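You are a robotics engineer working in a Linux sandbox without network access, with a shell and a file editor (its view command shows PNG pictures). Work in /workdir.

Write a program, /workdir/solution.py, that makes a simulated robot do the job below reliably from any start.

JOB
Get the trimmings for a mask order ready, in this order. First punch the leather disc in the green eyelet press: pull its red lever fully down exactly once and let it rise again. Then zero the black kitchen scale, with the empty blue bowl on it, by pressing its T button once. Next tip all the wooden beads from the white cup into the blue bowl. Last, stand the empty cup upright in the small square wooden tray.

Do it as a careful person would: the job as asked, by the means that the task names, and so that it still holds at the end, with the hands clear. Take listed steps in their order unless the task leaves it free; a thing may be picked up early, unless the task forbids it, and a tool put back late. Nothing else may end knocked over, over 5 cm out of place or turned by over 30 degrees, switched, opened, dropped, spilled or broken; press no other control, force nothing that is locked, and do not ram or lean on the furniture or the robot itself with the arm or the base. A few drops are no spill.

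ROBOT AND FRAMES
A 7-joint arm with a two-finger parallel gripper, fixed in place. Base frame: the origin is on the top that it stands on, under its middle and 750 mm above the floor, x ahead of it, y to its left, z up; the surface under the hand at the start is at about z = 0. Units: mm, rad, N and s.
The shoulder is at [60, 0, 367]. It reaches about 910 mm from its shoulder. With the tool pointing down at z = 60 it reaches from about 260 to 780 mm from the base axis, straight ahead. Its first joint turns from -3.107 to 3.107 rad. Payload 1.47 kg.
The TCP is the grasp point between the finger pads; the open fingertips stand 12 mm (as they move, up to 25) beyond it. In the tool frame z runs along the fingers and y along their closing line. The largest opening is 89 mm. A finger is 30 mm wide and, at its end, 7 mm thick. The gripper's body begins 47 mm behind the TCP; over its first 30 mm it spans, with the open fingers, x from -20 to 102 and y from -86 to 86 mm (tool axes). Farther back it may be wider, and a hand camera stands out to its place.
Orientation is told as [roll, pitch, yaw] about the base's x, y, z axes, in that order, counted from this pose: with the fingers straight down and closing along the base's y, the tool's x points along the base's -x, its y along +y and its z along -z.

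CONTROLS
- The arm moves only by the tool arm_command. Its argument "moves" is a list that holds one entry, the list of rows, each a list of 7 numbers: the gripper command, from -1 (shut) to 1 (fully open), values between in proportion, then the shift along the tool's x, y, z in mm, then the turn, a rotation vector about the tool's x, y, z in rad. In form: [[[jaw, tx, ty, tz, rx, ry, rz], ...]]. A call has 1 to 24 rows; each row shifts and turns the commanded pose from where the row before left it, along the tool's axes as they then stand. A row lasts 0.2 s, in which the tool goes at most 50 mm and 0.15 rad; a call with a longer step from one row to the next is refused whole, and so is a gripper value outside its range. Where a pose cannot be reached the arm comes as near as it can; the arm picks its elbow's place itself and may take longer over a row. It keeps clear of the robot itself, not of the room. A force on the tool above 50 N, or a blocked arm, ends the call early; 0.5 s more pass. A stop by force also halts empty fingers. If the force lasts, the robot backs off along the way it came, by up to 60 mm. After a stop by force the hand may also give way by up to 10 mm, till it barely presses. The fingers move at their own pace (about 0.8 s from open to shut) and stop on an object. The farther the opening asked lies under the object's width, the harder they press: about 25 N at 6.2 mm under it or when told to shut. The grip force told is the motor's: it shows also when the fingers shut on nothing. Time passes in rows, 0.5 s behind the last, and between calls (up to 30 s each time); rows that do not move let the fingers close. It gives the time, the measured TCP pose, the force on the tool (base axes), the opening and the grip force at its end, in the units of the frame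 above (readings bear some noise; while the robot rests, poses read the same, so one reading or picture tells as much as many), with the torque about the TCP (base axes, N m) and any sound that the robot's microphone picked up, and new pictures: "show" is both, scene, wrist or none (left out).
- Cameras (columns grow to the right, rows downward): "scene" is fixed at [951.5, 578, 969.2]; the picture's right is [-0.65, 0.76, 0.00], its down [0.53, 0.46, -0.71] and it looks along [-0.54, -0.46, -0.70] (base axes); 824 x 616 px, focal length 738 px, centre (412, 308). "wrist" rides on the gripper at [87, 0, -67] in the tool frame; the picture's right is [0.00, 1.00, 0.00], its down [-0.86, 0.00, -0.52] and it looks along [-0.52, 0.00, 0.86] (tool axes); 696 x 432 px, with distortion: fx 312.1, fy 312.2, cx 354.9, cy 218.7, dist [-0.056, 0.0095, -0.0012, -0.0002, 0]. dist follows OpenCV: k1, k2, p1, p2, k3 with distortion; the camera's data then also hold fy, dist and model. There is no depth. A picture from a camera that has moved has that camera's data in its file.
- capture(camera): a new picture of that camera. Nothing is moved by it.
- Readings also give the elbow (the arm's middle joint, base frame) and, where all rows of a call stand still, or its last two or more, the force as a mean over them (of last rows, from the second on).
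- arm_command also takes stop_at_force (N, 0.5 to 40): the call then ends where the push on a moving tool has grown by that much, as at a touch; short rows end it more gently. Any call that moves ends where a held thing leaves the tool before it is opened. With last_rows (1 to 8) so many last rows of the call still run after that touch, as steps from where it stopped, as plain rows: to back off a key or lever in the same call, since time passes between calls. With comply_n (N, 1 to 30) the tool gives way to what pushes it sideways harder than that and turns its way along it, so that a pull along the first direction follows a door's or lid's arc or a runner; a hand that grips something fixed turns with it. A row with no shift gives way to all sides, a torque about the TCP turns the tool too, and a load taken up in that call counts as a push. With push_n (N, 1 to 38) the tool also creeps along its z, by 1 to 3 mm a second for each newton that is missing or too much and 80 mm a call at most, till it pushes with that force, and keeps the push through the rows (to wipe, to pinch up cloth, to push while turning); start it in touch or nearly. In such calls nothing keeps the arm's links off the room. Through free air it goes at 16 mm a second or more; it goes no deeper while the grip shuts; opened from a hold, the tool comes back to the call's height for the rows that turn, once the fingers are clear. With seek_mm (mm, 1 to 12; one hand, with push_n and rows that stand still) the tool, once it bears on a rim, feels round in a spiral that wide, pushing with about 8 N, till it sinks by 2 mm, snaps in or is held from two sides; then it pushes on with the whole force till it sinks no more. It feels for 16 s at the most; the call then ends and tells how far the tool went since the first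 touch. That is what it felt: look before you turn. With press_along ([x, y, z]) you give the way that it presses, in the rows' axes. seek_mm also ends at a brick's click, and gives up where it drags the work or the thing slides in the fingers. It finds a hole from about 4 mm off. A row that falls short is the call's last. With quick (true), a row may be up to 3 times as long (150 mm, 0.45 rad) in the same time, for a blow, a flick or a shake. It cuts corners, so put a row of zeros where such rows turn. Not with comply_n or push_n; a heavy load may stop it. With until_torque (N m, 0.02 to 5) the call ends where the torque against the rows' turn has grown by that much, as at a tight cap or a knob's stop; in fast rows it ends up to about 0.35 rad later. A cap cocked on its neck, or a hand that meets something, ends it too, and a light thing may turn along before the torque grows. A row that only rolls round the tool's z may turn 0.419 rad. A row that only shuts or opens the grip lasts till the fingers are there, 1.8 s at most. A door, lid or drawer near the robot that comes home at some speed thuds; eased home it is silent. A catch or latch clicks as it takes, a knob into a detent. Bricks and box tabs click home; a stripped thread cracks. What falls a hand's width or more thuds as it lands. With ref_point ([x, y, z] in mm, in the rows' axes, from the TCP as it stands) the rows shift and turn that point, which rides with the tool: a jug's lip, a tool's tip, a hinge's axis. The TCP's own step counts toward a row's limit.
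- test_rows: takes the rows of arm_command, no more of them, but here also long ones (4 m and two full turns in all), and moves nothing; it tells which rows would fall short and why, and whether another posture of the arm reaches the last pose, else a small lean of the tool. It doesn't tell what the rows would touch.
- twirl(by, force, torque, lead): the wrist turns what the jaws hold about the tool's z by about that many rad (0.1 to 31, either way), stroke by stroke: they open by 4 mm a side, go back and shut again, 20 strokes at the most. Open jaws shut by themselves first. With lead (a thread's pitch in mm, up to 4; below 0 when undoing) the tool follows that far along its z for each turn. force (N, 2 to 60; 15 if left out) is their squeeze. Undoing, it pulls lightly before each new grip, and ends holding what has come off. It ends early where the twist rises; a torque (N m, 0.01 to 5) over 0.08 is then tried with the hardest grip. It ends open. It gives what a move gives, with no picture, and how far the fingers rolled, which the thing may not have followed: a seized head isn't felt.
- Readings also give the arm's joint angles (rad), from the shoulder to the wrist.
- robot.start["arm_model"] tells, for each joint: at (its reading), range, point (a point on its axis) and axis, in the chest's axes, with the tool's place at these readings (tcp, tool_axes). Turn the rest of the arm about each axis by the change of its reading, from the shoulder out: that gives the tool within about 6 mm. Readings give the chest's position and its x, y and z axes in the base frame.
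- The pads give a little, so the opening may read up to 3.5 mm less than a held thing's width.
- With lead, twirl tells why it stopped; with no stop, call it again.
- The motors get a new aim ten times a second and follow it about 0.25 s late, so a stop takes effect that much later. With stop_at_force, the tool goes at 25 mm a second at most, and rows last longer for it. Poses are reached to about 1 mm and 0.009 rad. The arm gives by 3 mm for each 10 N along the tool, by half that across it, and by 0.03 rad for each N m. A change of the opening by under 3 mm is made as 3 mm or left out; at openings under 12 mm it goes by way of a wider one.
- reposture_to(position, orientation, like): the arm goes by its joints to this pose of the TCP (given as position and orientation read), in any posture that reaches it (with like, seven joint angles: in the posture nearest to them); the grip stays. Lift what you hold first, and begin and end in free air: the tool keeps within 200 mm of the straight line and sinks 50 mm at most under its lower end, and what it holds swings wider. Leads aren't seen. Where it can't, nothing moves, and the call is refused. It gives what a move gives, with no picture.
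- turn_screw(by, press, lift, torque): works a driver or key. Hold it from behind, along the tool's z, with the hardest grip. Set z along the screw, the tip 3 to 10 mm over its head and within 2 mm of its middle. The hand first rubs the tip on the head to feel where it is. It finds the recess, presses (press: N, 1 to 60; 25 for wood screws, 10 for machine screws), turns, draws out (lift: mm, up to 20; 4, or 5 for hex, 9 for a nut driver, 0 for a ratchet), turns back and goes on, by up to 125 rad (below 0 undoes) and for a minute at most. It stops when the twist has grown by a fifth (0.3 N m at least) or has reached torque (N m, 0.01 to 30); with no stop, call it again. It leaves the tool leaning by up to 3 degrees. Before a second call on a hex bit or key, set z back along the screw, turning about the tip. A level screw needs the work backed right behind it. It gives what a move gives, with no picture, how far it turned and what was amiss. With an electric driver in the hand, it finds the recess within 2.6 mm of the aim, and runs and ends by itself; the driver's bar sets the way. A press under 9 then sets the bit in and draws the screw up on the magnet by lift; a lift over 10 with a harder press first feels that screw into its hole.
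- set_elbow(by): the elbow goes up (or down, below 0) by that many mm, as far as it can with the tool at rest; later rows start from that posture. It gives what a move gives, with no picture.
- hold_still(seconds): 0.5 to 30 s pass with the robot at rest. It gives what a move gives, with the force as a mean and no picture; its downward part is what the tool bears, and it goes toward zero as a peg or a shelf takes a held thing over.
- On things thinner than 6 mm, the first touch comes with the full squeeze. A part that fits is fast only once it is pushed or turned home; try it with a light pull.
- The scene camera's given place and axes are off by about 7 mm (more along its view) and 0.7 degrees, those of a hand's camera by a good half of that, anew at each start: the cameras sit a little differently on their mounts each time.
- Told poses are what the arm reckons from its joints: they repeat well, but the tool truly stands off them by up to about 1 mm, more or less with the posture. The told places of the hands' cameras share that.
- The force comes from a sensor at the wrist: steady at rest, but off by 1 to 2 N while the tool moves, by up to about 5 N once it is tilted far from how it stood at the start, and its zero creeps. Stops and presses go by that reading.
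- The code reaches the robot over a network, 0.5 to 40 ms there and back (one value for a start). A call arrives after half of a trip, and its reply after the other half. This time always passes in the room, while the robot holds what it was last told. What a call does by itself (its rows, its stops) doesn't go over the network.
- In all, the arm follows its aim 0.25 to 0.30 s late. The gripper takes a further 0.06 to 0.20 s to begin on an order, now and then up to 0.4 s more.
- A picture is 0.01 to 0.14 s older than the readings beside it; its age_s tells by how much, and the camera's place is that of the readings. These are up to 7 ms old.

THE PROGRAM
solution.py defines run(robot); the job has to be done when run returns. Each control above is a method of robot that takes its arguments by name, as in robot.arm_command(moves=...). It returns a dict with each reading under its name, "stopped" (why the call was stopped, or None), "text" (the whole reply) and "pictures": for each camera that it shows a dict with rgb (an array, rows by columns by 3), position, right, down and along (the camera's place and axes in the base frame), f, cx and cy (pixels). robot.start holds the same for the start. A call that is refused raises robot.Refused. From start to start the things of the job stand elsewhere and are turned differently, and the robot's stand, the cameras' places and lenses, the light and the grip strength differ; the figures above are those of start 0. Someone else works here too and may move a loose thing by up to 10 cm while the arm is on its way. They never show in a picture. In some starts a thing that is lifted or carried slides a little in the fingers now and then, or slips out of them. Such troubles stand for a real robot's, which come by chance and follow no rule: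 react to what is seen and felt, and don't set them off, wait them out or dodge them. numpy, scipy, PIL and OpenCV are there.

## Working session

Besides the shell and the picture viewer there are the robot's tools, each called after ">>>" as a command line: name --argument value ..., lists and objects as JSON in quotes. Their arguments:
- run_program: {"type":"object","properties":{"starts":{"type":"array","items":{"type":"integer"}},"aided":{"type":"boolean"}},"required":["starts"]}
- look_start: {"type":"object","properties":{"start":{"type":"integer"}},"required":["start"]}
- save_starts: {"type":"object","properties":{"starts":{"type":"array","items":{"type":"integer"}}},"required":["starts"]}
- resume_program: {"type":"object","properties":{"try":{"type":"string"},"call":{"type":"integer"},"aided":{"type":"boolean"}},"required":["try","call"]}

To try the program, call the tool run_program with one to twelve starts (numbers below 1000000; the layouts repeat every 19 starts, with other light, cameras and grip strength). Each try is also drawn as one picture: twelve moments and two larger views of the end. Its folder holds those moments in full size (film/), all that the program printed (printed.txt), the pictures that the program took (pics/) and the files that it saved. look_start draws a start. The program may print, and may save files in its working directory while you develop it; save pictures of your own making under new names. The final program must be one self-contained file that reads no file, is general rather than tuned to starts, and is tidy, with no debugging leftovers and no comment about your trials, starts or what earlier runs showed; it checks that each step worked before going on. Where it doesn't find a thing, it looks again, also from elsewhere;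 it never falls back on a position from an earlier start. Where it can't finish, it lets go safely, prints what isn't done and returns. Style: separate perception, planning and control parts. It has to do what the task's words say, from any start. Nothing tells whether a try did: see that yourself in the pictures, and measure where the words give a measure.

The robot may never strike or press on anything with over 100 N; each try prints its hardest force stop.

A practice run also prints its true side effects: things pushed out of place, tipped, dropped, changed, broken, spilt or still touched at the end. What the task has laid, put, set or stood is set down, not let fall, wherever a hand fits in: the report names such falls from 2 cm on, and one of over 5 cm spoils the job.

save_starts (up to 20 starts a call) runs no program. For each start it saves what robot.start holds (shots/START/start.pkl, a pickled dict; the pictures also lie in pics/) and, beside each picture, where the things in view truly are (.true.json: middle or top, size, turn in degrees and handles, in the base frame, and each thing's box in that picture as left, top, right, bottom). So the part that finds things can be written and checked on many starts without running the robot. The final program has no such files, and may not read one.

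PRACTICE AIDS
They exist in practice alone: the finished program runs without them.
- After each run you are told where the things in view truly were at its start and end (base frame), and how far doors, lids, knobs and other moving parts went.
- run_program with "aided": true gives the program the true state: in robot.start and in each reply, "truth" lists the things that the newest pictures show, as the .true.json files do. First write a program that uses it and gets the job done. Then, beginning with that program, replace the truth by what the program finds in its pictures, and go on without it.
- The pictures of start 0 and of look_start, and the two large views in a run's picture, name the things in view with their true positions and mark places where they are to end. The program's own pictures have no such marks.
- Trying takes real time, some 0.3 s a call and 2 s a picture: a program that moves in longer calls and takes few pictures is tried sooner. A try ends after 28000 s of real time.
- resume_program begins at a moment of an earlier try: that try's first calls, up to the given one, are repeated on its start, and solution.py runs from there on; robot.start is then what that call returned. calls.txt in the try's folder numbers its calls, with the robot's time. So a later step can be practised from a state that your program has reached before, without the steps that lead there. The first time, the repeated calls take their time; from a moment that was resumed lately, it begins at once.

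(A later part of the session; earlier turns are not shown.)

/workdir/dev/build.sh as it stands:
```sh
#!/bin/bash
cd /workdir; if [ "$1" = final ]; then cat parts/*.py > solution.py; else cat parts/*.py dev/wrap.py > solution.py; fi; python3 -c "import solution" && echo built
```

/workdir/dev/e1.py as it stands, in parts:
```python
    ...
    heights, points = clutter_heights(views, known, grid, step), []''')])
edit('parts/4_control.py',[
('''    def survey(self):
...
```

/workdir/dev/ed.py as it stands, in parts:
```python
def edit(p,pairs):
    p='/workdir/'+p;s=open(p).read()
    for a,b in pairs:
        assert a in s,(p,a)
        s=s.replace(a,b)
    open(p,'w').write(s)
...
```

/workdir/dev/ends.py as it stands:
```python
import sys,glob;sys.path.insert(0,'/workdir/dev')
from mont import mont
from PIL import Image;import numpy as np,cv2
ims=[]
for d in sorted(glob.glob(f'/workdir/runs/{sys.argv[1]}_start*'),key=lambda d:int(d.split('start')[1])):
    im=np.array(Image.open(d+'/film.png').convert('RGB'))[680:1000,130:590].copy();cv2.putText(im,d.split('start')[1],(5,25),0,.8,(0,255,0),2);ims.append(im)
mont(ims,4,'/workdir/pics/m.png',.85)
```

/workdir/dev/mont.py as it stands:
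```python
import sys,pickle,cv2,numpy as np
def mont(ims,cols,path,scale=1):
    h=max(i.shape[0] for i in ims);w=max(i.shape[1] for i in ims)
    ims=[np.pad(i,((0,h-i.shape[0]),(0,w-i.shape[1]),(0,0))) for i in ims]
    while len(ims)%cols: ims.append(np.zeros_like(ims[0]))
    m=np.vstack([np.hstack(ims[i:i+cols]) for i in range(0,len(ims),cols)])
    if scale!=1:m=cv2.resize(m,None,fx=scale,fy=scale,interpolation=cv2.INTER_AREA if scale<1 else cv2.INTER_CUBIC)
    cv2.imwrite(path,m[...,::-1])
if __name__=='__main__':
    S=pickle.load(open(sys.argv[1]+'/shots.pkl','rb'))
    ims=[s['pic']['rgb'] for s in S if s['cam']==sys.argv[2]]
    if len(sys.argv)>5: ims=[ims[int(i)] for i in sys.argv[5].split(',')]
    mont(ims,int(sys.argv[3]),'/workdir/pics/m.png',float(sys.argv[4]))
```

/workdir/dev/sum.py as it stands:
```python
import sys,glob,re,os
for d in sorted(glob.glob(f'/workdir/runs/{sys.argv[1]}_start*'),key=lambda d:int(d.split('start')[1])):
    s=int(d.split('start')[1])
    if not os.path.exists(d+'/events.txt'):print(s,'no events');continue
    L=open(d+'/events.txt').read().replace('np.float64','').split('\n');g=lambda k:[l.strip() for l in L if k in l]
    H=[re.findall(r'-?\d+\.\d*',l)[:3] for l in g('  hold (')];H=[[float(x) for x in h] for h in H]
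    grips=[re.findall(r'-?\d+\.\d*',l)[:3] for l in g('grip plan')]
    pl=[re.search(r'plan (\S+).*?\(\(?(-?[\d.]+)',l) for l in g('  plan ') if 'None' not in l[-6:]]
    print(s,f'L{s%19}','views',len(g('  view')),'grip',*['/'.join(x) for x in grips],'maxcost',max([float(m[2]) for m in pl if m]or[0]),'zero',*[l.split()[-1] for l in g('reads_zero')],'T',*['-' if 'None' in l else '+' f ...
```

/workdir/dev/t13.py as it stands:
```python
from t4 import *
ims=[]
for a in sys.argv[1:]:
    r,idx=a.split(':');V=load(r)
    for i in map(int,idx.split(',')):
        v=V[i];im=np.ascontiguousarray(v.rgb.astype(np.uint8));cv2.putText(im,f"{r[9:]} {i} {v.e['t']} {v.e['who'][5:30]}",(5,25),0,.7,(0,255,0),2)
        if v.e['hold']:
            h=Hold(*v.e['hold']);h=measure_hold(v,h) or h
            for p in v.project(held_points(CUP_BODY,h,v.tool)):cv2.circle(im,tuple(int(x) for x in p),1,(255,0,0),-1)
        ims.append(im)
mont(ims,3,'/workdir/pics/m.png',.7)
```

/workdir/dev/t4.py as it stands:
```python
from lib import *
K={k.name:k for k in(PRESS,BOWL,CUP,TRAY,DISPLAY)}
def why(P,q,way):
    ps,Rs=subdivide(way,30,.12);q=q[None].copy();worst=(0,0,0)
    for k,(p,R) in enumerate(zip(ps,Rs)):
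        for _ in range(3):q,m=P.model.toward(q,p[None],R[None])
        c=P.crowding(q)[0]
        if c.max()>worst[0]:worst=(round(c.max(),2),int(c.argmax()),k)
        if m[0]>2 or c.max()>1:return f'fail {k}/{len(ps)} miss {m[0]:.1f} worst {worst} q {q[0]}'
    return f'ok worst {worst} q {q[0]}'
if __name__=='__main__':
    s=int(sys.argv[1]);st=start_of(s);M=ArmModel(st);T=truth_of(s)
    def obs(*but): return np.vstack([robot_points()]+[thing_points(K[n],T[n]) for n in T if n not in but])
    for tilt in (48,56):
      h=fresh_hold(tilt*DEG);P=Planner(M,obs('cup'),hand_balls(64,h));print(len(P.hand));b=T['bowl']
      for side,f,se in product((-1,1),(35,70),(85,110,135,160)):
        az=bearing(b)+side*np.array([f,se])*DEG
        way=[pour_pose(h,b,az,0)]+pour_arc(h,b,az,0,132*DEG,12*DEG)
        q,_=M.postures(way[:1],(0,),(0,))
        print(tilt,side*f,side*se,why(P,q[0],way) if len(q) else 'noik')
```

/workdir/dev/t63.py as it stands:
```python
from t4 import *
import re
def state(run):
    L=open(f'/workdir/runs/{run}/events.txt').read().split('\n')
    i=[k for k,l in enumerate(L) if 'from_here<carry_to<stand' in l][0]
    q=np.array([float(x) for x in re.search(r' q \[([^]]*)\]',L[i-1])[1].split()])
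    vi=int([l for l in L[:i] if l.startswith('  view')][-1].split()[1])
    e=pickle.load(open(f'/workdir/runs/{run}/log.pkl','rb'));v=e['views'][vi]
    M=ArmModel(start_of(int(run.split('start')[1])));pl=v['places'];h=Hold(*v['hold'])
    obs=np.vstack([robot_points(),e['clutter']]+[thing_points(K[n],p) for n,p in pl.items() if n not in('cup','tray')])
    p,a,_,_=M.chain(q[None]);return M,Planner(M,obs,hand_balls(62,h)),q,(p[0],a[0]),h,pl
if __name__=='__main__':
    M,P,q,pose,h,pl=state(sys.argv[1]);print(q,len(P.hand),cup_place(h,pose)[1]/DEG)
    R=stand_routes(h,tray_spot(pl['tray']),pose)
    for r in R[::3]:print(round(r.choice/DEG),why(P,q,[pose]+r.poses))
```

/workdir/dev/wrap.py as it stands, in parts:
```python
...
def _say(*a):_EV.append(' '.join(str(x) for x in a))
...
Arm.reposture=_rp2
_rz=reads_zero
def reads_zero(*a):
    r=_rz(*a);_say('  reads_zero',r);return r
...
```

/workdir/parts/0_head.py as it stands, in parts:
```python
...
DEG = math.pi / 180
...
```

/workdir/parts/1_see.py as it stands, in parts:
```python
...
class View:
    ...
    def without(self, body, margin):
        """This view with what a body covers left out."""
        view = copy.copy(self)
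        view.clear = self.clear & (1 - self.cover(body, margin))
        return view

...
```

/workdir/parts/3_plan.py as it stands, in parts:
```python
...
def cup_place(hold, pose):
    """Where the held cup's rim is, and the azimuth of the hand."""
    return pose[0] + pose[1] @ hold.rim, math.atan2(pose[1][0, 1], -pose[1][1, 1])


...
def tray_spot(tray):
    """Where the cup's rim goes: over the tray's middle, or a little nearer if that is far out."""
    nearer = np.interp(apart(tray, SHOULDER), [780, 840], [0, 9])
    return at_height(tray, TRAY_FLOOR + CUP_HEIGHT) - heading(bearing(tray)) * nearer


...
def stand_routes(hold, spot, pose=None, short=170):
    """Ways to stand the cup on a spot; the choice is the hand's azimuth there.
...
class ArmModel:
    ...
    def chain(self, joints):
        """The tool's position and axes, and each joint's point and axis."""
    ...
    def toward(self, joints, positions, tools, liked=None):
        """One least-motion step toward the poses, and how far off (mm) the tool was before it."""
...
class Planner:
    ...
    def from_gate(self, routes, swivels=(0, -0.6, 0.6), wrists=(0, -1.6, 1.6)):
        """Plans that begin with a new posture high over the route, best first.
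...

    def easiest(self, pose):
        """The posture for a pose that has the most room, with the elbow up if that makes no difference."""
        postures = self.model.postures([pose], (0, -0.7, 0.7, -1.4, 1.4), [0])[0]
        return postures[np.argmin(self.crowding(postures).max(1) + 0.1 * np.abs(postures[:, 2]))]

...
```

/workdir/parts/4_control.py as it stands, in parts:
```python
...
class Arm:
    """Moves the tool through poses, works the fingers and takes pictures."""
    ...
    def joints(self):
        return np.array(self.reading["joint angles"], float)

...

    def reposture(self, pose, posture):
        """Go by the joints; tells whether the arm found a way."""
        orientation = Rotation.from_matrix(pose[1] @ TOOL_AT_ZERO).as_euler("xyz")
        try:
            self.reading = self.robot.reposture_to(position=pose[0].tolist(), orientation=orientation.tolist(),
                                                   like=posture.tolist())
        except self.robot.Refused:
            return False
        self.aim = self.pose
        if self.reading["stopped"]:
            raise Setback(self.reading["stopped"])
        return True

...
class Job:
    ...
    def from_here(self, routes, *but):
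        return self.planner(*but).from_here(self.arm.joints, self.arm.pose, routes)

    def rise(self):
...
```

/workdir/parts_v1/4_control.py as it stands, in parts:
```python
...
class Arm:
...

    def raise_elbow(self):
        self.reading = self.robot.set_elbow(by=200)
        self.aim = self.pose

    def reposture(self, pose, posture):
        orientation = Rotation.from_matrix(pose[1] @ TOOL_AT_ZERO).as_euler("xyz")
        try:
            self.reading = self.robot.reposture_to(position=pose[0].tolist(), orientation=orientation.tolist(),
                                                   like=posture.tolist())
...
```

```bash
cd /workdir && python3 - <<'EOF'
import sys;sys.path.insert(0,'dev')
from ed import *
edit('parts/3_plan.py',[("""    def easiest(self, pose):""",'''    def elbow_may_rise(self, joints, pose):
        """Whether the arm has room to swing its elbow up while the tool stays at a pose."""
        swing = [joints[None]]
        for _ in range(30):
            upright = swing[-1] * [1, -6, 1, 1, 1, 1, 1]
            swing.append(self.model.toward(swing[-1], pose[0][None], pose[1][None], upright)[0])
        crowding = self.crowding(np.vstack(swing))
        return np.all(crowding < np.maximum(crowding[0] + 0.1, 0.6))

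    def easiest(self, pose):''')])
edit('parts/4_control.py',[("""        return self.planner(*but).from_here(self.arm.joints, self.arm.pose, routes)
""",'''        """Plans from where the arm stands, with its elbow raised first if there are none without."""
        arm, planner = self.arm, self.planner(*but)
        plans = planner.from_here(arm.joints, arm.pose, routes)
        if not plans and planner.elbow_may_rise(arm.joints, arm.pose):
            arm.raise_elbow()
            plans = planner.from_here(arm.joints, arm.pose, routes)
        return plans
'''),
("""    def reposture(self, pose, posture):""",'''    def raise_elbow(self):
        try:
            self.reading = self.robot.set_elbow(by=300)
        except self.robot.Refused:
            return
        self.aim = self.pose

    def reposture(self, pose, posture):''')])
edit('dev/wrap.py',[("_rz=reads_zero\n","""_re=Arm.raise_elbow
def _re2(self):
    q=self.joints;_re(self);_say('  ELBOW',q,'->',self.joints,self.reading['stopped'])
Arm.raise_elbow=_re2
_rz=reads_zero
""")])
EOF
sed -i "s/\*g('SETBACK')/*g('SETBACK'),*[l[:5] for l in g('ELBOW')]/" dev/sum.py
cd dev; cat > t64.py <<'EOF'
from t63 import *
for run in ['030_start506','035_start514','035_start516','020_start202','023_start288','035_start530','035_start526','035_start520']:
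    M,P,q,pose,h,pl=state(run)
    sw=[q[None]]
    for _ in range(30):sw.append(M.toward(sw[-1],pose[0][None],pose[1][None],sw[-1]*[1,-6,1,1,1,1,1])[0])
    sw=np.vstack(sw);pls=P.from_here(sw[-1],pose,stand_routes(h,tray_spot(pl['tray']),pose))
    print(run,P.elbow_may_rise(q,pose),q,'->',sw[15],sw[-1],'maxstep',np.abs(np.diff(sw,axis=0)).max().round(2),len(pls),pls and round(pls[0].cost,2))
EOF
python3 t64.py
```

```text
030_start506 True [-1.23  0.72  0.62  1.97  0.59  1.04 -2.36] -> [-0.8   0.62  0.14  1.94  0.88  1.22 -2.54] [-0.72  0.62  0.05  1.93  0.92  1.25 -2.56] maxstep 0.07 0 []
035_start514 True [-1.61  1.05  1.06  2.    0.03  0.9  -1.96] -> [-0.86  0.62  0.21  1.94  0.84  1.18 -2.51] [-0.72  0.61  0.06  1.93  0.92  1.24 -2.55] maxstep 0.2 15 0.13
035_start516 True [-1.58  1.01  1.02  2.    0.09  0.9  -2.01] -> [-0.85  0.63  0.2   1.94  0.84  1.18 -2.51] [-0.72  0.62  0.06  1.93  0.91  1.23 -2.55] maxstep 0.19 15 0.15
020_start202 True [-1.6   1.04  1.05  1.99  0.05  0.92 -1.98] -> [-0.85  0.62  0.2   1.93  0.84  1.2  -2.51] [-0.73  0.62  0.06  1.92  0.91  1.26 -2.55] maxstep 0.2 0 []
023_start288 True [-1.2   0.73  0.6   1.96  0.6   1.04 -2.37] -> [-0.78  0.63  0.13  1.93  0.88  1.22 -2.54] [-0.71  0.63  0.04  1.92  0.92  1.25 -2.57] maxstep 0.07 3 4.0
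035_start530 True [-0.2   0.16  0.17  2.6  -2.18  0.58  2.68] -> [-0.18  0.16  0.15  2.6  -2.18  0.58  2.68] [-0.17  0.16  0.14  2.6  -2.18  0.58  2.68] maxstep 0.0 18 0.5
035_start526 True [-0.47  0.78 -0.38  2.07 -1.68 -1.11  0.39] -> [-0.76  0.74 -0.06  2.06 -1.84 -0.93  0.44] [-0.79  0.74 -0.03  2.05 -1.86 -0.91  0.45] maxstep 0.05 21 0.87
035_start520 True [-0.69  1.26  0.94  1.33  0.04  1.12 -1.89] -> [-0.17  1.    0.09  1.28  0.87  1.35 -2.29] [-0.14  1.    0.03  1.28  0.91  1.37 -2.3 ] maxstep 0.19 16 0.19
```

```bash
cd /workdir/dev && cat > t65.py <<'EOF'
from t63 import *
M,P,q,pose,h,pl=state('030_start506');q=np.array([-0.8,0.62,0.14,1.94,0.88,1.22,-2.54])
p,a,_,_=M.chain(q[None]);pose=p[0],a[0];print(pl['tray'],cup_place(h,pose))
R=stand_routes(h,tray_spot(pl['tray']),pose)
for r in R[::3]:print(round(r.choice/DEG),why(P,q,[pose]+r.poses).replace('np.float64',''))
print([(round(p.cost,2),round(p.choice/DEG)) for p in P.from_gate(stand_routes(h,tray_spot(pl['tray'])))])
EOF
python3 t65.py
```

```text
[ 346.11 -396.6     1.1 ] (array([ 518.62, -135.76,  179.09]), 1.2705239635252534)
-234 fail 8/26 miss 12.0 worst (0, 0, 0) q [-0.94  1.36  0.11  0.55  0.38  2.08 -2.55]
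-219 fail 8/26 miss 27.4 worst (0, 0, 0) q [-0.86  1.51  0.15  0.29  0.34  2.2  -2.53]
-204 fail 7/26 miss 7.0 worst (0, 0, 0) q [-0.82  1.31  0.16  0.64  0.31  2.05 -2.59]
-189 fail 8/28 miss 20.1 worst (0, 0, 0) q [-0.76  1.41  0.18  0.45  0.27  2.16 -2.61]
-174 fail 9/30 miss 20.0 worst (0, 0, 0) q [-0.69  1.49  0.18  0.31  0.22  2.25 -2.66]
-159 fail 10/32 miss 15.6 worst (0, 0, 0) q [-0.63  1.5   0.17  0.28  0.15  2.3  -2.75]
-144 fail 11/34 miss 8.3 worst (0, 0, 0) q [-0.58  1.45  0.17  0.36  0.07  2.29 -2.86]
-129 fail 14/36 miss 24.9 worst (0, 0, 0) q [-0.5   1.26  0.18  0.71 -0.18  2.16 -3.05]
-114 fail 14/38 miss 16.2 worst (0, 0, 0) q [-0.52  1.11  0.2   1.   -0.17  2.02 -3.05]
-99 fail 15/38 miss 15.4 worst (0, 0, 0) q [-0.76  0.11  0.25  2.75  2.94  0.69 -3.05]
-84 fail 16/36 miss 15.9 worst (0, 0, 0) q [-0.8   0.03  0.24  2.86  3.    0.72 -3.05]
-69 fail 17/34 miss 6.5 worst ((0.58), 20, 16) q [-0.88 -0.06  0.2   2.97  2.95  0.75 -3.05]
-54 fail 13/32 miss 0.0 worst ((1.38), 20, 13) q [-1.02  0.03  0.06  2.87  2.08  0.84 -2.89]
-39 fail 11/30 miss 0.0 worst ((1.49), 20, 11) q [-1.09  0.12 -0.02  2.75  1.66  0.93 -2.81]
-24 fail 10/28 miss 0.0 worst ((1.76), 20, 10) q [-1.14  0.2  -0.08  2.63  1.41  1.01 -2.77]
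-9 fail 8/26 miss 0.0 worst ((1.1), 43, 8) q [-1.12  0.31 -0.08  2.44  1.18  1.11 -2.72]
6 fail 9/28 miss 0.0 worst ((1.06), 43, 9) q [-1.13  0.41 -0.09  2.29  1.04  1.2  -2.7 ]
21 fail 10/28 miss 0.0 worst ((1.28), 43, 10) q [-1.17  0.52 -0.12  2.1   0.92  1.31 -2.68]
36 fail 11/28 miss 0.0 worst ((1.31), 44, 11) q [-1.21  0.66 -0.13  1.84  0.82  1.45 -2.66]
51 fail 13/30 miss 0.0 worst ((1.03), 44, 13) q [-1.22  0.83 -0.11  1.54  0.71  1.6  -2.64]
66 fail 16/30 miss 0.6 worst ((1.31), 45, 16) q [-1.33  1.34 -0.04  0.58  0.6   2.03 -2.5 ]
81 fail 13/28 miss 22.8 worst ((1.05), 46, 13) q [-1.23  1.47  0.08  0.35  0.47  2.14 -2.48]
96 fail 11/28 miss 11.8 worst ((0.33), 46, 11) q [-1.1   1.39  0.07  0.5   0.45  2.09 -2.53]
111 fail 10/28 miss 18.4 worst (0, 0, 0) q [-1.02  1.43  0.13  0.43  0.39  2.12 -2.52]
[(np.float64(1.59), -144), (np.float64(1.65), -129), (np.float64(1.67), -144), (np.float64(1.71), -129), (np.float64(1.72), -144), (np.float64(1.73), -144), (np.float64(1.77), -129), (np.float64(1.77), -129), (np.float64(1.84), -144), (np.float64(1.86), -114), (np.float64(1.88), -144), (np.float64(1.95), -129), (np.float64(2.22), -114), (np.float64(2.25), -114), (np.float64(2.35), -114), (np.float64(2.36), -114), (np.float64(2.38), -114), (np.float64(2.56), -159), (np.float64(2.61), -159), (np.float64(2.67), -159), (np.float64(2.72), -159), (np.float64(2.83), -159), (np.float64(2.88), -159), (np.float64(3.57), -99), (np.float64(3.57), -99), (np.float64(4.09), -99), (np.float64(4.79), -84), (np.float64(6.41), -129), (np.float64(6.48), -99), (np.float64(6.59), -99), (np.float64(6.65), -99), (np.float64(6.76), -114), (np.float64(6.84), -99), (np.float64(8.89), -114), (np.float64(10.05), -69), (np.float64(10.57), -69), (np.float64(13.07), -114)]
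```

```bash
cd /workdir && sed 's/np.float64//g' runs/035_start530/events.txt | grep -B1 '  hold' | grep -v '^--' | cut -c1-80 | paste - - ; python3 dev/t13.py 035_start530:19,20,21,22,23,26
```

```text
  view 15 look<close_on_cup<take_cup<pour<with_cup<tip_beads	  hold (array([ 3.65, -0.62, 27.  ]), (48.0))
  view 16 look<look<check_grip<approach_bowl<pour<with_cup<tip_beads	  hold (array([ 4.42, -0.32, 27.24]), (48.0))
  view 17 look<look<check_grip<approach_bowl<pour<with_cup<tip_beads	  hold (array([ 7.84, -0.57, 29.53]), (48.0))
  view 18 look<look<tip<aim_at_bowl<approach_bowl<pour<with_cup<tip_beads	  hold (array([10.03, -1.38, 28.5 ]), (48.0))
  view 19 look<look<tip<aim_at_bowl<approach_bowl<pour<with_cup<tip_beads	  hold (array([12.36, -0.8 , 28.59]), (48.0))
  view 20 look<look<tip<empty_cup<pour<with_cup<tip_beads	  hold (array([11.97, -0.89, 30.83]), (48.0))
  view 21 look<look<tip<empty_cup<pour<with_cup<tip_beads	  hold None
  view 22 look<look<tip<empty_cup<pour<with_cup<tip_beads	  hold (array([12.62, -1.42, 28.12]), (48.0))
  view 23 look<look<stand<with_cup<stand_cup	  hold (array([14.7 , -0.81, 32.67]), (48.0))
  view 24 look<look<set_down<stand<with_cup<stand_cup	  hold (array([14.04, -0.65, 31.93]), (48.0))
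  view 25 look<look<set_down<stand<with_cup<stand_cup	  hold (array([14.11, -0.48, 32.47]), (48.0))
  view 26 look<look<set_down<stand<with_cup<stand_cup	  hold (array([14.2 , -0.73, 32.09]), (48.0))
```

View /workdir/pics/m.png

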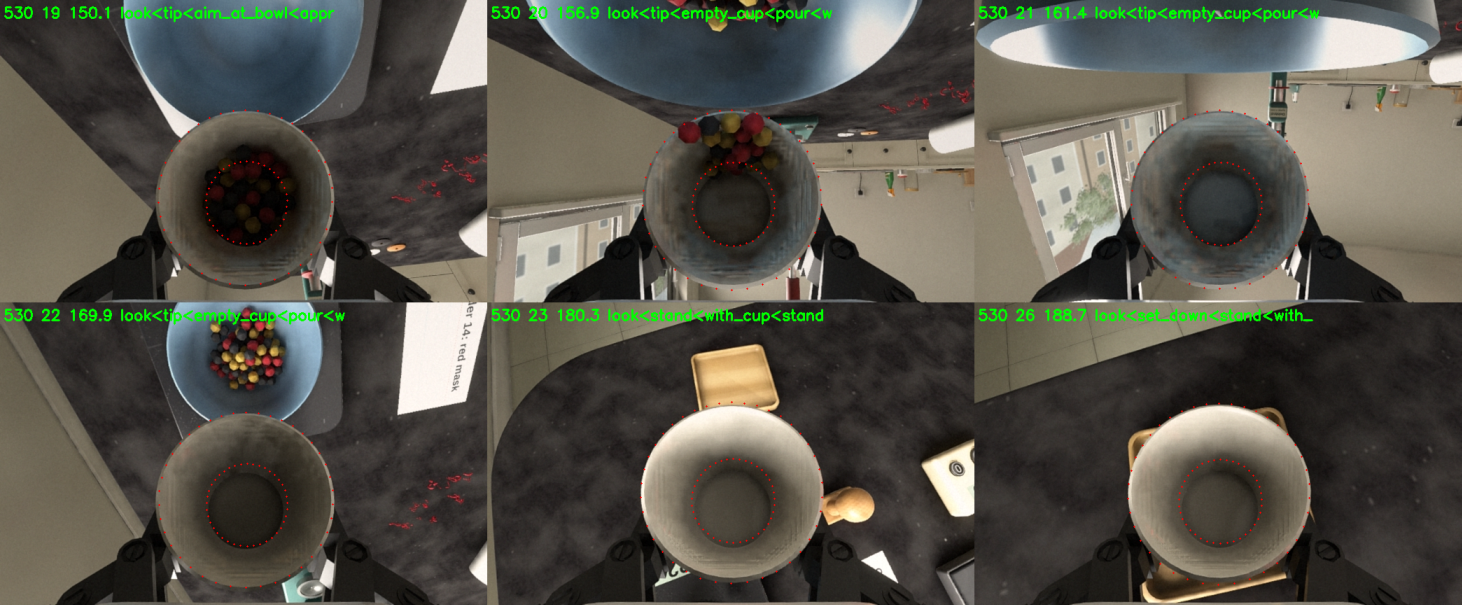

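```bash
cd /workdir && dev/build.sh; python3 -c "
print([(s,s%19) for s in (516,533,535,544,549,545,539,538,543,552,554,546)])"
```

```text
built
[(516, 3), (533, 1), (535, 3), (544, 12), (549, 17), (545, 13), (539, 7), (538, 6), (543, 11), (552, 1), (554, 3), (546, 14)]
```

>>> run_program --starts '[516,533,535,544,549,545,539,538,543,552,554,546]'

```text
start 516: the program ran to its end; ended at 212 s after 113 calls; force stops 0; side effects: none; picture: runs/037_start516/film.png
truly, at the start (base frame, mm): press lever middle [500.0, 254.0, 224.0], turned to -0.0 degrees (shut 0.0, open 65.0); kitchen scale tare button middle [585.0, -206.0, 19.0], slid to -0.0 (shut 0.0, open 2.0); bead cup middle [551.0, 107.0, 30.0], turned -65.0 degrees; sorting bowl middle [530.0, -102.0, 41.0], turned 0.0 degrees; wooden tray top [610.0, -428.0, 4.0], turned 152.0 degrees
truly, at the end (base frame, mm): press lever middle [500.0, 254.0, 224.0], turned to -0.0 degrees (shut 0.0, open 65.0); kitchen scale tare button middle [585.0, -206.0, 19.0], slid to -0.0 (shut 0.0, open 2.0); bead cup middle [605.0, -429.0, 34.0], turned 166.0 degrees; sorting bowl middle [530.0, -102.0, 41.0], turned 0.0 degrees; wooden tray top [610.0, -428.0, 4.0], turned 152.0 degrees
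truly, parts that move: press lever turns from 0 (shut) to 65 (open) degrees: -0 at the start, -0 to 65 on the way, -0 at the end; kitchen scale tare button slides from 0 (shut) to 2 (open) mm: -0 at the start, -0 to 1.6 on the way, -0 at the end; press ram slides from 0 (shut) to 24 (open) mm: -0 at the start, -0 to 23.5 on the way, -0 at the end; roll of sticky tape turns from 0 (shut) to 360 (open) degrees: 0 at the start, 0 to 0 on the way, 0 at the end; zero key slides from 0 (shut) to 2 (open) mm: -0 at the start, -0 to -0 on the way, -0 at the end; count key slides from 0 (shut) to 2 (open) mm: -0 at the start, -0 to -0 on the way, -0 at the end

start 533: the program ran to its end; ended at 188 s after 111 calls; force stops 0; side effects: none; picture: runs/037_start533/film.png
truly, at the start (base frame, mm): press lever middle [500.0, 254.0, 224.0], turned to -0.0 degrees (shut 0.0, open 65.0); kitchen scale tare button middle [585.0, -206.0, 19.0], slid to -0.0 (shut 0.0, open 2.0); bead cup middle [376.0, 144.0, 30.0], turned 159.0 degrees; sorting bowl middle [530.0, -102.0, 41.0], turned 0.0 degrees; wooden tray top [618.0, -364.0, 4.0], turned -114.0 degrees
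truly, at the end (base frame, mm): press lever middle [500.0, 254.0, 224.0], turned to -0.0 degrees (shut 0.0, open 65.0); kitchen scale tare button middle [585.0, -206.0, 19.0], slid to -0.0 (shut 0.0, open 2.0); bead cup middle [618.0, -365.0, 34.0], turned 70.0 degrees; sorting bowl middle [530.0, -102.0, 41.0], turned 0.0 degrees; wooden tray top [618.0, -364.0, 4.0], turned -114.0 degrees
truly, parts that move: press lever turns from 0 (shut) to 65 (open) degrees: -0 at the start, -0 to 65 on the way, -0 at the end; kitchen scale tare button slides from 0 (shut) to 2 (open) mm: -0 at the start, -0 to 1.4 on the way, -0 at the end; press ram slides from 0 (shut) to 24 (open) mm: -0 at the start, -0 to 23.5 on the way, -0 at the end; roll of sticky tape turns from 0 (shut) to 360 (open) degrees: 0 at the start, 0 to 0 on the way, 0 at the end; zero key slides from 0 (shut) to 2 (open) mm: -0 at the start, -0 to -0 on the way, -0 at the end; count key slides from 0 (shut) to 2 (open) mm: -0 at the start, -0 to -0 on the way, -0 at the end

start 535: the program ran to its end; ended at 208 s after 111 calls; force stops 0; side effects: none; picture: runs/037_start535/film.png
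truly, at the start (base frame, mm): press lever middle [500.0, 254.0, 224.0], turned to -0.0 degrees (shut 0.0, open 65.0); kitchen scale tare button middle [585.0, -206.0, 19.0], slid to -0.0 (shut 0.0, open 2.0); bead cup middle [551.0, 107.0, 30.0], turned -65.0 degrees; sorting bowl middle [530.0, -102.0, 41.0], turned 0.0 degrees; wooden tray top [610.0, -428.0, 4.0], turned 152.0 degrees; press ram middle [500.0, 240.0, 109.0], slid to -0.0 (shut 0.0, open 24.0)
truly, at the end (base frame, mm): press lever middle [500.0, 254.0, 224.0], turned to -0.0 degrees (shut 0.0, open 65.0); kitchen scale tare button middle [585.0, -206.0, 19.0], slid to -0.0 (shut 0.0, open 2.0); bead cup middle [606.0, -427.0, 34.0], turned 167.0 degrees; sorting bowl middle [530.0, -102.0, 41.0], turned 0.0 degrees; wooden tray top [610.0, -428.0, 4.0], turned 152.0 degrees
truly, parts that move: press lever turns from 0 (shut) to 65 (open) degrees: -0 at the start, -0 to 65 on the way, -0 at the end; kitchen scale tare button slides from 0 (shut) to 2 (open) mm: -0 at the start, -0 to 1.5 on the way, -0 at the end; press ram slides from 0 (shut) to 24 (open) mm: -0 at the start, -0 to 23.5 on the way, -0 at the end; roll of sticky tape turns from 0 (shut) to 360 (open) degrees: 0 at the start, 0 to 0 on the way, 0 at the end; zero key slides from 0 (shut) to 2 (open) mm: -0 at the start, -0 to -0 on the way, -0 at the end; count key slides from 0 (shut) to 2 (open) mm: -0 at the start, -0 to -0 on the way, -0 at the end

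start 544: the program ran to its end; ended at 199 s after 116 calls; force stops 0; side effects: none; picture: runs/037_start544/film.png
truly, at the start (base frame, mm): press lever middle [500.0, 254.0, 224.0], turned to -0.0 degrees (shut 0.0, open 65.0); kitchen scale tare button middle [585.0, -206.0, 19.0], slid to -0.0 (shut 0.0, open 2.0); bead cup middle [456.0, 146.0, 30.0], turned -26.0 degrees; sorting bowl middle [530.0, -102.0, 41.0], turned 0.0 degrees; wooden tray top [344.0, -400.0, 4.0], turned 153.0 degrees
truly, at the end (base frame, mm): press lever middle [500.0, 254.0, 224.0], turned to -0.0 degrees (shut 0.0, open 65.0); kitchen scale tare button middle [585.0, -206.0, 19.0], slid to -0.0 (shut 0.0, open 2.0); bead cup middle [345.0, -396.0, 34.0], turned 57.0 degrees; sorting bowl middle [530.0, -102.0, 41.0], turned 0.0 degrees; wooden tray top [344.0, -400.0, 4.0], turned 153.0 degrees
truly, parts that move: press lever turns from 0 (shut) to 65 (open) degrees: -0 at the start, -0 to 65 on the way, -0 at the end; kitchen scale tare button slides from 0 (shut) to 2 (open) mm: -0 at the start, -0 to 1.5 on the way, -0 at the end; press ram slides from 0 (shut) to 24 (open) mm: -0 at the start, -0 to 23.5 on the way, -0 at the end; roll of sticky tape turns from 0 (shut) to 360 (open) degrees: 0 at the start, 0 to 0 on the way, 0 at the end; zero key slides from 0 (shut) to 2 (open) mm: -0 at the start, -0 to -0 on the way, -0 at the end; count key slides from 0 (shut) to 2 (open) mm: -0 at the start, -0 to -0 on the way, -0 at the end

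start 549: the program ran to its end; ended at 204 s after 114 calls; force stops 0; side effects: none; picture: runs/037_start549/film.png
truly, at the start (base frame, mm): press lever middle [500.0, 254.0, 224.0], turned to -0.0 degrees (shut 0.0, open 65.0); kitchen scale tare button middle [585.0, -206.0, 19.0], slid to -0.0 (shut 0.0, open 2.0); bead cup middle [421.0, 280.0, 30.0], turned 90.0 degrees; sorting bowl middle [530.0, -102.0, 41.0], turned 0.0 degrees; wooden tray top [385.0, -400.0, 4.0], turned 171.0 degrees
truly, at the end (base frame, mm): press lever middle [500.0, 254.0, 224.0], turned to -0.0 degrees (shut 0.0, open 65.0); kitchen scale tare button middle [585.0, -206.0, 19.0], slid to -0.0 (shut 0.0, open 2.0); bead cup middle [385.0, -397.0, 34.0], turned -20.0 degrees; sorting bowl middle [530.0, -102.0, 41.0], turned 0.0 degrees; wooden tray top [385.0, -400.0, 4.0], turned 171.0 degrees
truly, parts that move: press lever turns from 0 (shut) to 65 (open) degrees: -0 at the start, -0 to 65 on the way, -0 at the end; kitchen scale tare button slides from 0 (shut) to 2 (open) mm: -0 at the start, -0 to 1.5 on the way, -0 at the end; press ram slides from 0 (shut) to 24 (open) mm: -0 at the start, -0 to 23.5 on the way, -0 at the end; roll of sticky tape turns from 0 (shut) to 360 (open) degrees: 0 at the start, 0 to 0 on the way, 0 at the end; zero key slides from 0 (shut) to 2 (open) mm: -0 at the start, -0 to -0 on the way, -0 at the end; count key slides from 0 (shut) to 2 (open) mm: -0 at the start, -0 to -0 on the way, -0 at the end

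start 545: the program ran to its end; ended at 198 s after 112 calls; force stops 0; side effects: none; picture: runs/037_start545/film.png
truly, at the start (base frame, mm): press lever middle [500.0, 254.0, 224.0], turned to -0.0 degrees (shut 0.0, open 65.0); kitchen scale tare button middle [585.0, -206.0, 19.0], slid to -0.0 (shut 0.0, open 2.0); bead cup middle [419.0, 196.0, 30.0], turned -52.0 degrees; sorting bowl middle [530.0, -102.0, 41.0], turned 0.0 degrees; wooden tray top [620.0, -317.0, 4.0], turned -43.0 degrees
truly, at the end (base frame, mm): press lever middle [500.0, 254.0, 224.0], turned to -0.0 degrees (shut 0.0, open 65.0); kitchen scale tare button middle [585.0, -206.0, 19.0], slid to -0.0 (shut 0.0, open 2.0); bead cup middle [622.0, -317.0, 34.0], turned -111.0 degrees; sorting bowl middle [530.0, -102.0, 41.0], turned 0.0 degrees; wooden tray top [620.0, -317.0, 4.0], turned -43.0 degrees
truly, parts that move: press lever turns from 0 (shut) to 65 (open) degrees: -0 at the start, -0 to 65 on the way, -0 at the end; kitchen scale tare button slides from 0 (shut) to 2 (open) mm: -0 at the start, -0 to 1.5 on the way, -0 at the end; press ram slides from 0 (shut) to 24 (open) mm: -0 at the start, -0 to 23.5 on the way, -0 at the end; roll of sticky tape turns from 0 (shut) to 360 (open) degrees: 0 at the start, 0 to 0 on the way, 0 at the end; zero key slides from 0 (shut) to 2 (open) mm: -0 at the start, -0 to -0 on the way, -0 at the end; count key slides from 0 (shut) to 2 (open) mm: -0 at the start, -0 to -0 on the way, -0 at the end

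start 539: the program ran to its end; ended at 187 s after 103 calls; force stops 0; side effects: none; picture: runs/037_start539/film.png
truly, at the start (base frame, mm): press lever middle [386.0, 392.0, 224.0], turned to -0.0 degrees (shut 0.0, open 65.0); kitchen scale tare button middle [771.0, 126.0, 19.0], slid to -0.0 (shut 0.0, open 2.0); bead cup middle [238.0, 269.0, 30.0], turned 163.0 degrees; sorting bowl middle [659.0, 161.0, 41.0], turned 45.0 degrees; wooden tray top [612.0, -225.0, 4.0], turned -58.0 degrees; press ram middle [396.0, 382.0, 109.0], slid to -0.0 (shut 0.0, open 24.0)
truly, at the end (base frame, mm): press lever middle [386.0, 392.0, 224.0], turned to -0.0 degrees (shut 0.0, open 65.0); kitchen scale tare button middle [771.0, 126.0, 19.0], slid to -0.0 (shut 0.0, open 2.0); bead cup middle [616.0, -223.0, 34.0], turned 51.0 degrees; sorting bowl middle [659.0, 161.0, 41.0], turned 45.0 degrees; wooden tray top [612.0, -225.0, 4.0], turned -58.0 degrees
truly, parts that move: press lever turns from 0 (shut) to 65 (open) degrees: -0 at the start, -0 to 65 on the way, -0 at the end; kitchen scale tare button slides from 0 (shut) to 2 (open) mm: -0 at the start, -0 to 1.5 on the way, -0 at the end; press ram slides from 0 (shut) to 24 (open) mm: -0 at the start, -0 to 23.5 on the way, -0 at the end; roll of sticky tape turns from 0 (shut) to 360 (open) degrees: 0 at the start, 0 to 0 on the way, 0 at the end; zero key slides from 0 (shut) to 2 (open) mm: -0 at the start, -0 to -0 on the way, -0 at the end; count key slides from 0 (shut) to 2 (open) mm: -0 at the start, -0 to -0 on the way, -0 at the end

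start 538: the program ran to its end; ended at 193 s after 106 calls; force stops 0; side effects: none; picture: runs/037_start538/film.png
truly, at the start (base frame, mm): press lever middle [421.0, 357.0, 224.0], turned to -0.0 degrees (shut 0.0, open 65.0); kitchen scale tare button middle [807.0, 91.0, 19.0], slid to -0.0 (shut 0.0, open 2.0); bead cup middle [316.0, 259.0, 30.0], turned -150.0 degrees; sorting bowl middle [694.0, 126.0, 41.0], turned 45.0 degrees; wooden tray top [899.0, -26.0, 4.0], turned -54.0 degrees; press ram middle [431.0, 346.0, 109.0], slid to -0.0 (shut 0.0, open 24.0)
truly, at the end (base frame, mm): press lever middle [421.0, 357.0, 224.0], turned to -0.0 degrees (shut 0.0, open 65.0); kitchen scale tare button middle [807.0, 91.0, 19.0], slid to -0.0 (shut 0.0, open 2.0); bead cup middle [887.0, -21.0, 34.0], turned 73.0 degrees; sorting bowl middle [694.0, 126.0, 41.0], turned 45.0 degrees; wooden tray top [899.0, -26.0, 4.0], turned -54.0 degrees
truly, parts that move: press lever turns from 0 (shut) to 65 (open) degrees: -0 at the start, -0 to 65 on the way, -0 at the end; kitchen scale tare button slides from 0 (shut) to 2 (open) mm: -0 at the start, -0 to 1.4 on the way, -0 at the end; press ram slides from 0 (shut) to 24 (open) mm: -0 at the start, -0 to 23.5 on the way, -0 at the end; roll of sticky tape turns from 0 (shut) to 360 (open) degrees: 0 at the start, 0 to 0 on the way, 0 at the end; zero key slides from 0 (shut) to 2 (open) mm: -0 at the start, -0 to -0 on the way, -0 at the end; count key slides from 0 (shut) to 2 (open) mm: -0 at the start, -0 to -0 on the way, -0 at the end

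start 543: the program ran to its end; ended at 187 s after 104 calls; force stops 0; side effects: none; picture: runs/037_start543/film.png
truly, at the start (base frame, mm): press lever middle [386.0, 392.0, 224.0], turned to -0.0 degrees (shut 0.0, open 65.0); kitchen scale tare button middle [771.0, 127.0, 19.0], slid to -0.0 (shut 0.0, open 2.0); bead cup middle [585.0, 308.0, 30.0], turned 153.0 degrees; sorting bowl middle [659.0, 161.0, 41.0], turned 45.0 degrees; wooden tray top [870.0, -74.0, 4.0], turned -27.0 degrees; press ram middle [396.0, 382.0, 109.0], slid to -0.0 (shut 0.0, open 24.0)
truly, at the end (base frame, mm): press lever middle [386.0, 392.0, 224.0], turned to -0.0 degrees (shut 0.0, open 65.0); kitchen scale tare button middle [771.0, 127.0, 19.0], slid to -0.0 (shut 0.0, open 2.0); bead cup middle [867.0, -72.0, 34.0], turned 132.0 degrees; sorting bowl middle [659.0, 161.0, 41.0], turned 45.0 degrees; wooden tray top [870.0, -74.0, 4.0], turned -27.0 degrees
truly, parts that move: press lever turns from 0 (shut) to 65 (open) degrees: -0 at the start, -0 to 65 on the way, -0 at the end; kitchen scale tare button slides from 0 (shut) to 2 (open) mm: -0 at the start, -0 to 1.4 on the way, -0 at the end; press ram slides from 0 (shut) to 24 (open) mm: -0 at the start, -0 to 23.5 on the way, -0 at the end; roll of sticky tape turns from 0 (shut) to 360 (open) degrees: 0 at the start, 0 to 0 on the way, 0 at the end; zero key slides from 0 (shut) to 2 (open) mm: -0 at the start, -0 to -0 on the way, -0 at the end; count key slides from 0 (shut) to 2 (open) mm: -0 at the start, -0 to -0 on the way, -0 at the end

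start 552: the program ran to its end; ended at 187 s after 111 calls; force stops 0; side effects: none; picture: runs/037_start552/film.png
truly, at the start (base frame, mm): press lever middle [500.0, 254.0, 224.0], turned to -0.0 degrees (shut 0.0, open 65.0); kitchen scale tare button middle [585.0, -206.0, 19.0], slid to -0.0 (shut 0.0, open 2.0); bead cup middle [376.0, 144.0, 30.0], turned 159.0 degrees; sorting bowl middle [530.0, -102.0, 41.0], turned 0.0 degrees; wooden tray top [618.0, -364.0, 4.0], turned -114.0 degrees
truly, at the end (base frame, mm): press lever middle [500.0, 254.0, 224.0], turned to -0.0 degrees (shut 0.0, open 65.0); kitchen scale tare button middle [585.0, -206.0, 19.0], slid to -0.0 (shut 0.0, open 2.0); bead cup middle [609.0, -370.0, 34.0], turned 21.0 degrees; sorting bowl middle [525.0, -156.0, 41.0], turned 1.0 degrees; wooden tray top [618.0, -364.0, 4.0], turned -114.0 degrees
truly, parts that move: press lever turns from 0 (shut) to 65 (open) degrees: -0 at the start, -0 to 65 on the way, -0 at the end; kitchen scale tare button slides from 0 (shut) to 2 (open) mm: -0 at the start, -0 to 1.5 on the way, -0 at the end; press ram slides from 0 (shut) to 24 (open) mm: -0 at the start, -0 to 23.5 on the way, -0 at the end; roll of sticky tape turns from 0 (shut) to 360 (open) degrees: 0 at the start, 0 to 0 on the way, 0 at the end; zero key slides from 0 (shut) to 2 (open) mm: -0 at the start, -0 to -0 on the way, -0 at the end; count key slides from 0 (shut) to 2 (open) mm: -0 at the start, -0 to -0 on the way, -0 at the end

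start 554: the program ran to its end; ended at 299 s after 166 calls; force stops 0; side effects: none; picture: runs/037_start554/film.png
truly, at the start (base frame, mm): press lever middle [500.0, 254.0, 224.0], turned to -0.0 degrees (shut 0.0, open 65.0); kitchen scale tare button middle [585.0, -206.0, 19.0], slid to -0.0 (shut 0.0, open 2.0); bead cup middle [551.0, 107.0, 30.0], turned -65.0 degrees; sorting bowl middle [530.0, -102.0, 41.0], turned 0.0 degrees; wooden tray top [610.0, -428.0, 4.0], turned 152.0 degrees
truly, at the end (base frame, mm): press lever middle [500.0, 254.0, 224.0], turned to -0.0 degrees (shut 0.0, open 65.0); kitchen scale tare button middle [585.0, -206.0, 19.0], slid to -0.0 (shut 0.0, open 2.0); bead cup middle [613.0, -425.0, 34.0], turned 159.0 degrees; sorting bowl middle [530.0, -102.0, 41.0], turned 0.0 degrees; wooden tray top [610.0, -428.0, 4.0], turned 152.0 degrees
truly, parts that move: press lever turns from 0 (shut) to 65 (open) degrees: -0 at the start, -0 to 65 on the way, -0 at the end; kitchen scale tare button slides from 0 (shut) to 2 (open) mm: -0 at the start, -0 to 1.6 on the way, -0 at the end; press ram slides from 0 (shut) to 24 (open) mm: -0 at the start, -0 to 23.5 on the way, -0 at the end; roll of sticky tape turns from 0 (shut) to 360 (open) degrees: 0 at the start, 0 to 0 on the way, 0 at the end; zero key slides from 0 (shut) to 2 (open) mm: -0 at the start, -0 to -0 on the way, -0 at the end; count key slides from 0 (shut) to 2 (open) mm: -0 at the start, -0 to -0 on the way, -0 at the end
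Trying again: stopped in row 13: the held thing left the tool; the commanded pose is now the measured one.

start 546: the program ran to its end; ended at 193 s after 108 calls; force stops 0; side effects: none; picture: runs/037_start546/film.png
truly, at the start (base frame, mm): press lever middle [500.0, 254.0, 224.0], turned to -0.0 degrees (shut 0.0, open 65.0); kitchen scale tare button middle [585.0, -206.0, 19.0], slid to -0.0 (shut 0.0, open 2.0); bead cup middle [569.0, 131.0, 30.0], turned -52.0 degrees; sorting bowl middle [530.0, -102.0, 41.0], turned 0.0 degrees; wooden tray top [596.0, -439.0, 4.0], turned -178.0 degrees
truly, at the end (base frame, mm): press lever middle [500.0, 254.0, 224.0], turned to -0.0 degrees (shut 0.0, open 65.0); kitchen scale tare button middle [585.0, -206.0, 19.0], slid to -0.0 (shut 0.0, open 2.0); bead cup middle [591.0, -438.0, 34.0], turned -166.0 degrees; sorting bowl middle [530.0, -102.0, 41.0], turned 0.0 degrees; wooden tray top [596.0, -439.0, 4.0], turned -178.0 degrees
truly, parts that move: press lever turns from 0 (shut) to 65 (open) degrees: -0 at the start, -0 to 65 on the way, -0 at the end; kitchen scale tare button slides from 0 (shut) to 2 (open) mm: -0 at the start, -0 to 1.6 on the way, -0 at the end; press ram slides from 0 (shut) to 24 (open) mm: -0 at the start, -0 to 23.5 on the way, -0 at the end; roll of sticky tape turns from 0 (shut) to 360 (open) degrees: 0 at the start, 0 to 0 on the way, 0 at the end; zero key slides from 0 (shut) to 2 (open) mm: -0 at the start, -0 to -0 on the way, -0 at the end; count key slides from 0 (shut) to 2 (open) mm: -0 at the start, -0 to -0 on the way, -0 at the end
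```

```bash
cd /workdir && python3 dev/sum.py 037 | cut -c1-200; sed 's/np.float64//g' runs/037_start554/events.txt | sed -n '/beads False/,$p' | grep -vE 'repost|look_around' | sed 's/<with_cup.*_beads//; s/<with_cup<stand_cup//; s/ q \[[^]]*\]//' | cut -c1-170 | head -22; python3 dev/ends.py 037
```

```text
516 L3 views 28 grip 0.48/135./56. maxcost 0.94 zero True T + + beads F nohold 0 last [3.81, -1.06, 32.26] ELBOW
533 L1 views 28 grip 0.49/120./56. maxcost 1.06 zero True T + + beads F nohold 0 last [6.99, -0.6, 33.53] ELBOW
535 L3 views 28 grip 0.48/135./56. maxcost 0.95 zero True T + + beads F nohold 0 last [1.28, 0.09, 26.67] ELBOW
538 L6 views 28 grip 0.54/135./56. maxcost 4.3 zero True T + + beads F nohold 0 last [0.25, -0.26, 27.81] ELBOW
539 L7 views 28 grip 2.92/165./56. maxcost 1.61 zero True T + + beads F nohold 0 last [0.49, -0.61, 26.95]
543 L11 views 28 grip 0.97/45./56. maxcost 1.25 zero True T + + beads F nohold 0 last [0.36, 0.01, 27.36]
544 L12 views 29 grip 0.38/135./56. maxcost 0.98 zero True T + + beads F F nohold 0 last [7.7, -1.95, 37.62] ELBOW
545 L13 views 28 grip 0.45/75./48. maxcost 3.36 zero True T + + beads F nohold 0 last [3.45, -0.37, 28.32]
546 L14 views 28 grip 0.39/105./56. maxcost 1.24 zero True T + + beads F nohold 0 last [0.71, -1.65, 30.42]
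549 L17 views 28 grip 1.1/0./48. maxcost 2.53 zero True T + + beads F nohold 0 last [3.39, 0.4, 26.76]
552 L1 views 29 grip 0.31/165./56. maxcost 2.01 zero None T + + beads F nohold 0 last [10.83, -2.12, 38.94]
554 L3 views 42 grip 0.48/135./56. 0.29/36.01/73. maxcost 4.47 zero True T + + beads F F nohold 0 last [1.11, -2.65, 33.59] SETBACK stopped in row 13: the held thing left the tool; the commanded pose 
  beads False
  move go<pour t 183.0 p [ 515.8 -148.2  142.2] F [0.3, 0.2, 0.3] w 58.0   
  plan from_here<from_here<carry_to<stand 0 of 72 None
  ELBOW [-1.58  1.    1.01  2.    0.11  0.91 -2.02] -> [-1.11  0.68  0.48  1.95  0.68  1.09 -2.41] None
  plan from_here<from_here<carry_to<stand 12 of 72 ((2.25), (7.045979258579634), None, array([-1.14,  1.16,  0.44,  1.46,  1.37,  0.48, -2.4 ]))
  move go<carry_to<stand t 187.8 p [ 453.9 -366.6  141.8] F [0.7, 0.5, 0.4] w 14.5  STOP stopped in row 13: the held thing left the tool; the commanded pose is now the me
SETBACK stopped in row 13: the held thing left the tool; the commanded pose is now the measured one
  plan from_here<from_here<rise<let_go 3 of 3 ((0.11), (0.0), None, array([-1.48,  0.08,  0.38,  1.74,  0.97,  1.41, -1.75]))
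  move go<rise<let_go t 191.9 p [ 452.9 -366.7  500. ] F [1.2, 0.3, 1.1] w 88.4   
  note bowl [ 530.83 -104.34    0.  ]
  note cup [ 541.03 -323.73    0.63]
  note tray [ 610.04 -430.42    1.08]
  grip plan ((0.29), array([36.01, 73.  ,  0.  ]), array([-0.44,  0.45, -0.12,  0.94, -0.12,  1.82, -1.2 ]), array([-0.45,  0.88, -0.1 ,  1.64, -0.13,  0.7 , -1.05])) 0.6
  move go<enter<take_cup<stand t 260.6 p [ 542.2 -323.4  101.8] F [0.3, -0.1, 0.2] w 80.4   
  view 33 look<look<close_on_cup<take_cup<stand
  note cup [ 542.66 -324.36    0.62]
  move go<close_on_cup<take_cup<stand t 261.8 p [ 543.4 -323.6   76.7] F [0.9, -0.1, -0.2] w 80.4   
  view 34 look<look<close_on_cup<take_cup<stand
  note cup [ 543.06 -324.52    0.62]
  move go<close_on_cup<take_cup<stand t 263.6 p [ 543.2 -323.7   76. ] F [0.2, -0.2, 0.4] w 80.4   
  move touch<close_on_cup<take_cup<stand t 265.9 p [ 543.  -323.9   31.6] F [0.3, -0.1, 0.4] w 80.4 {'stop_at_force': 8}  
  view 35 look<close_on_cup<take_cup<stand
```

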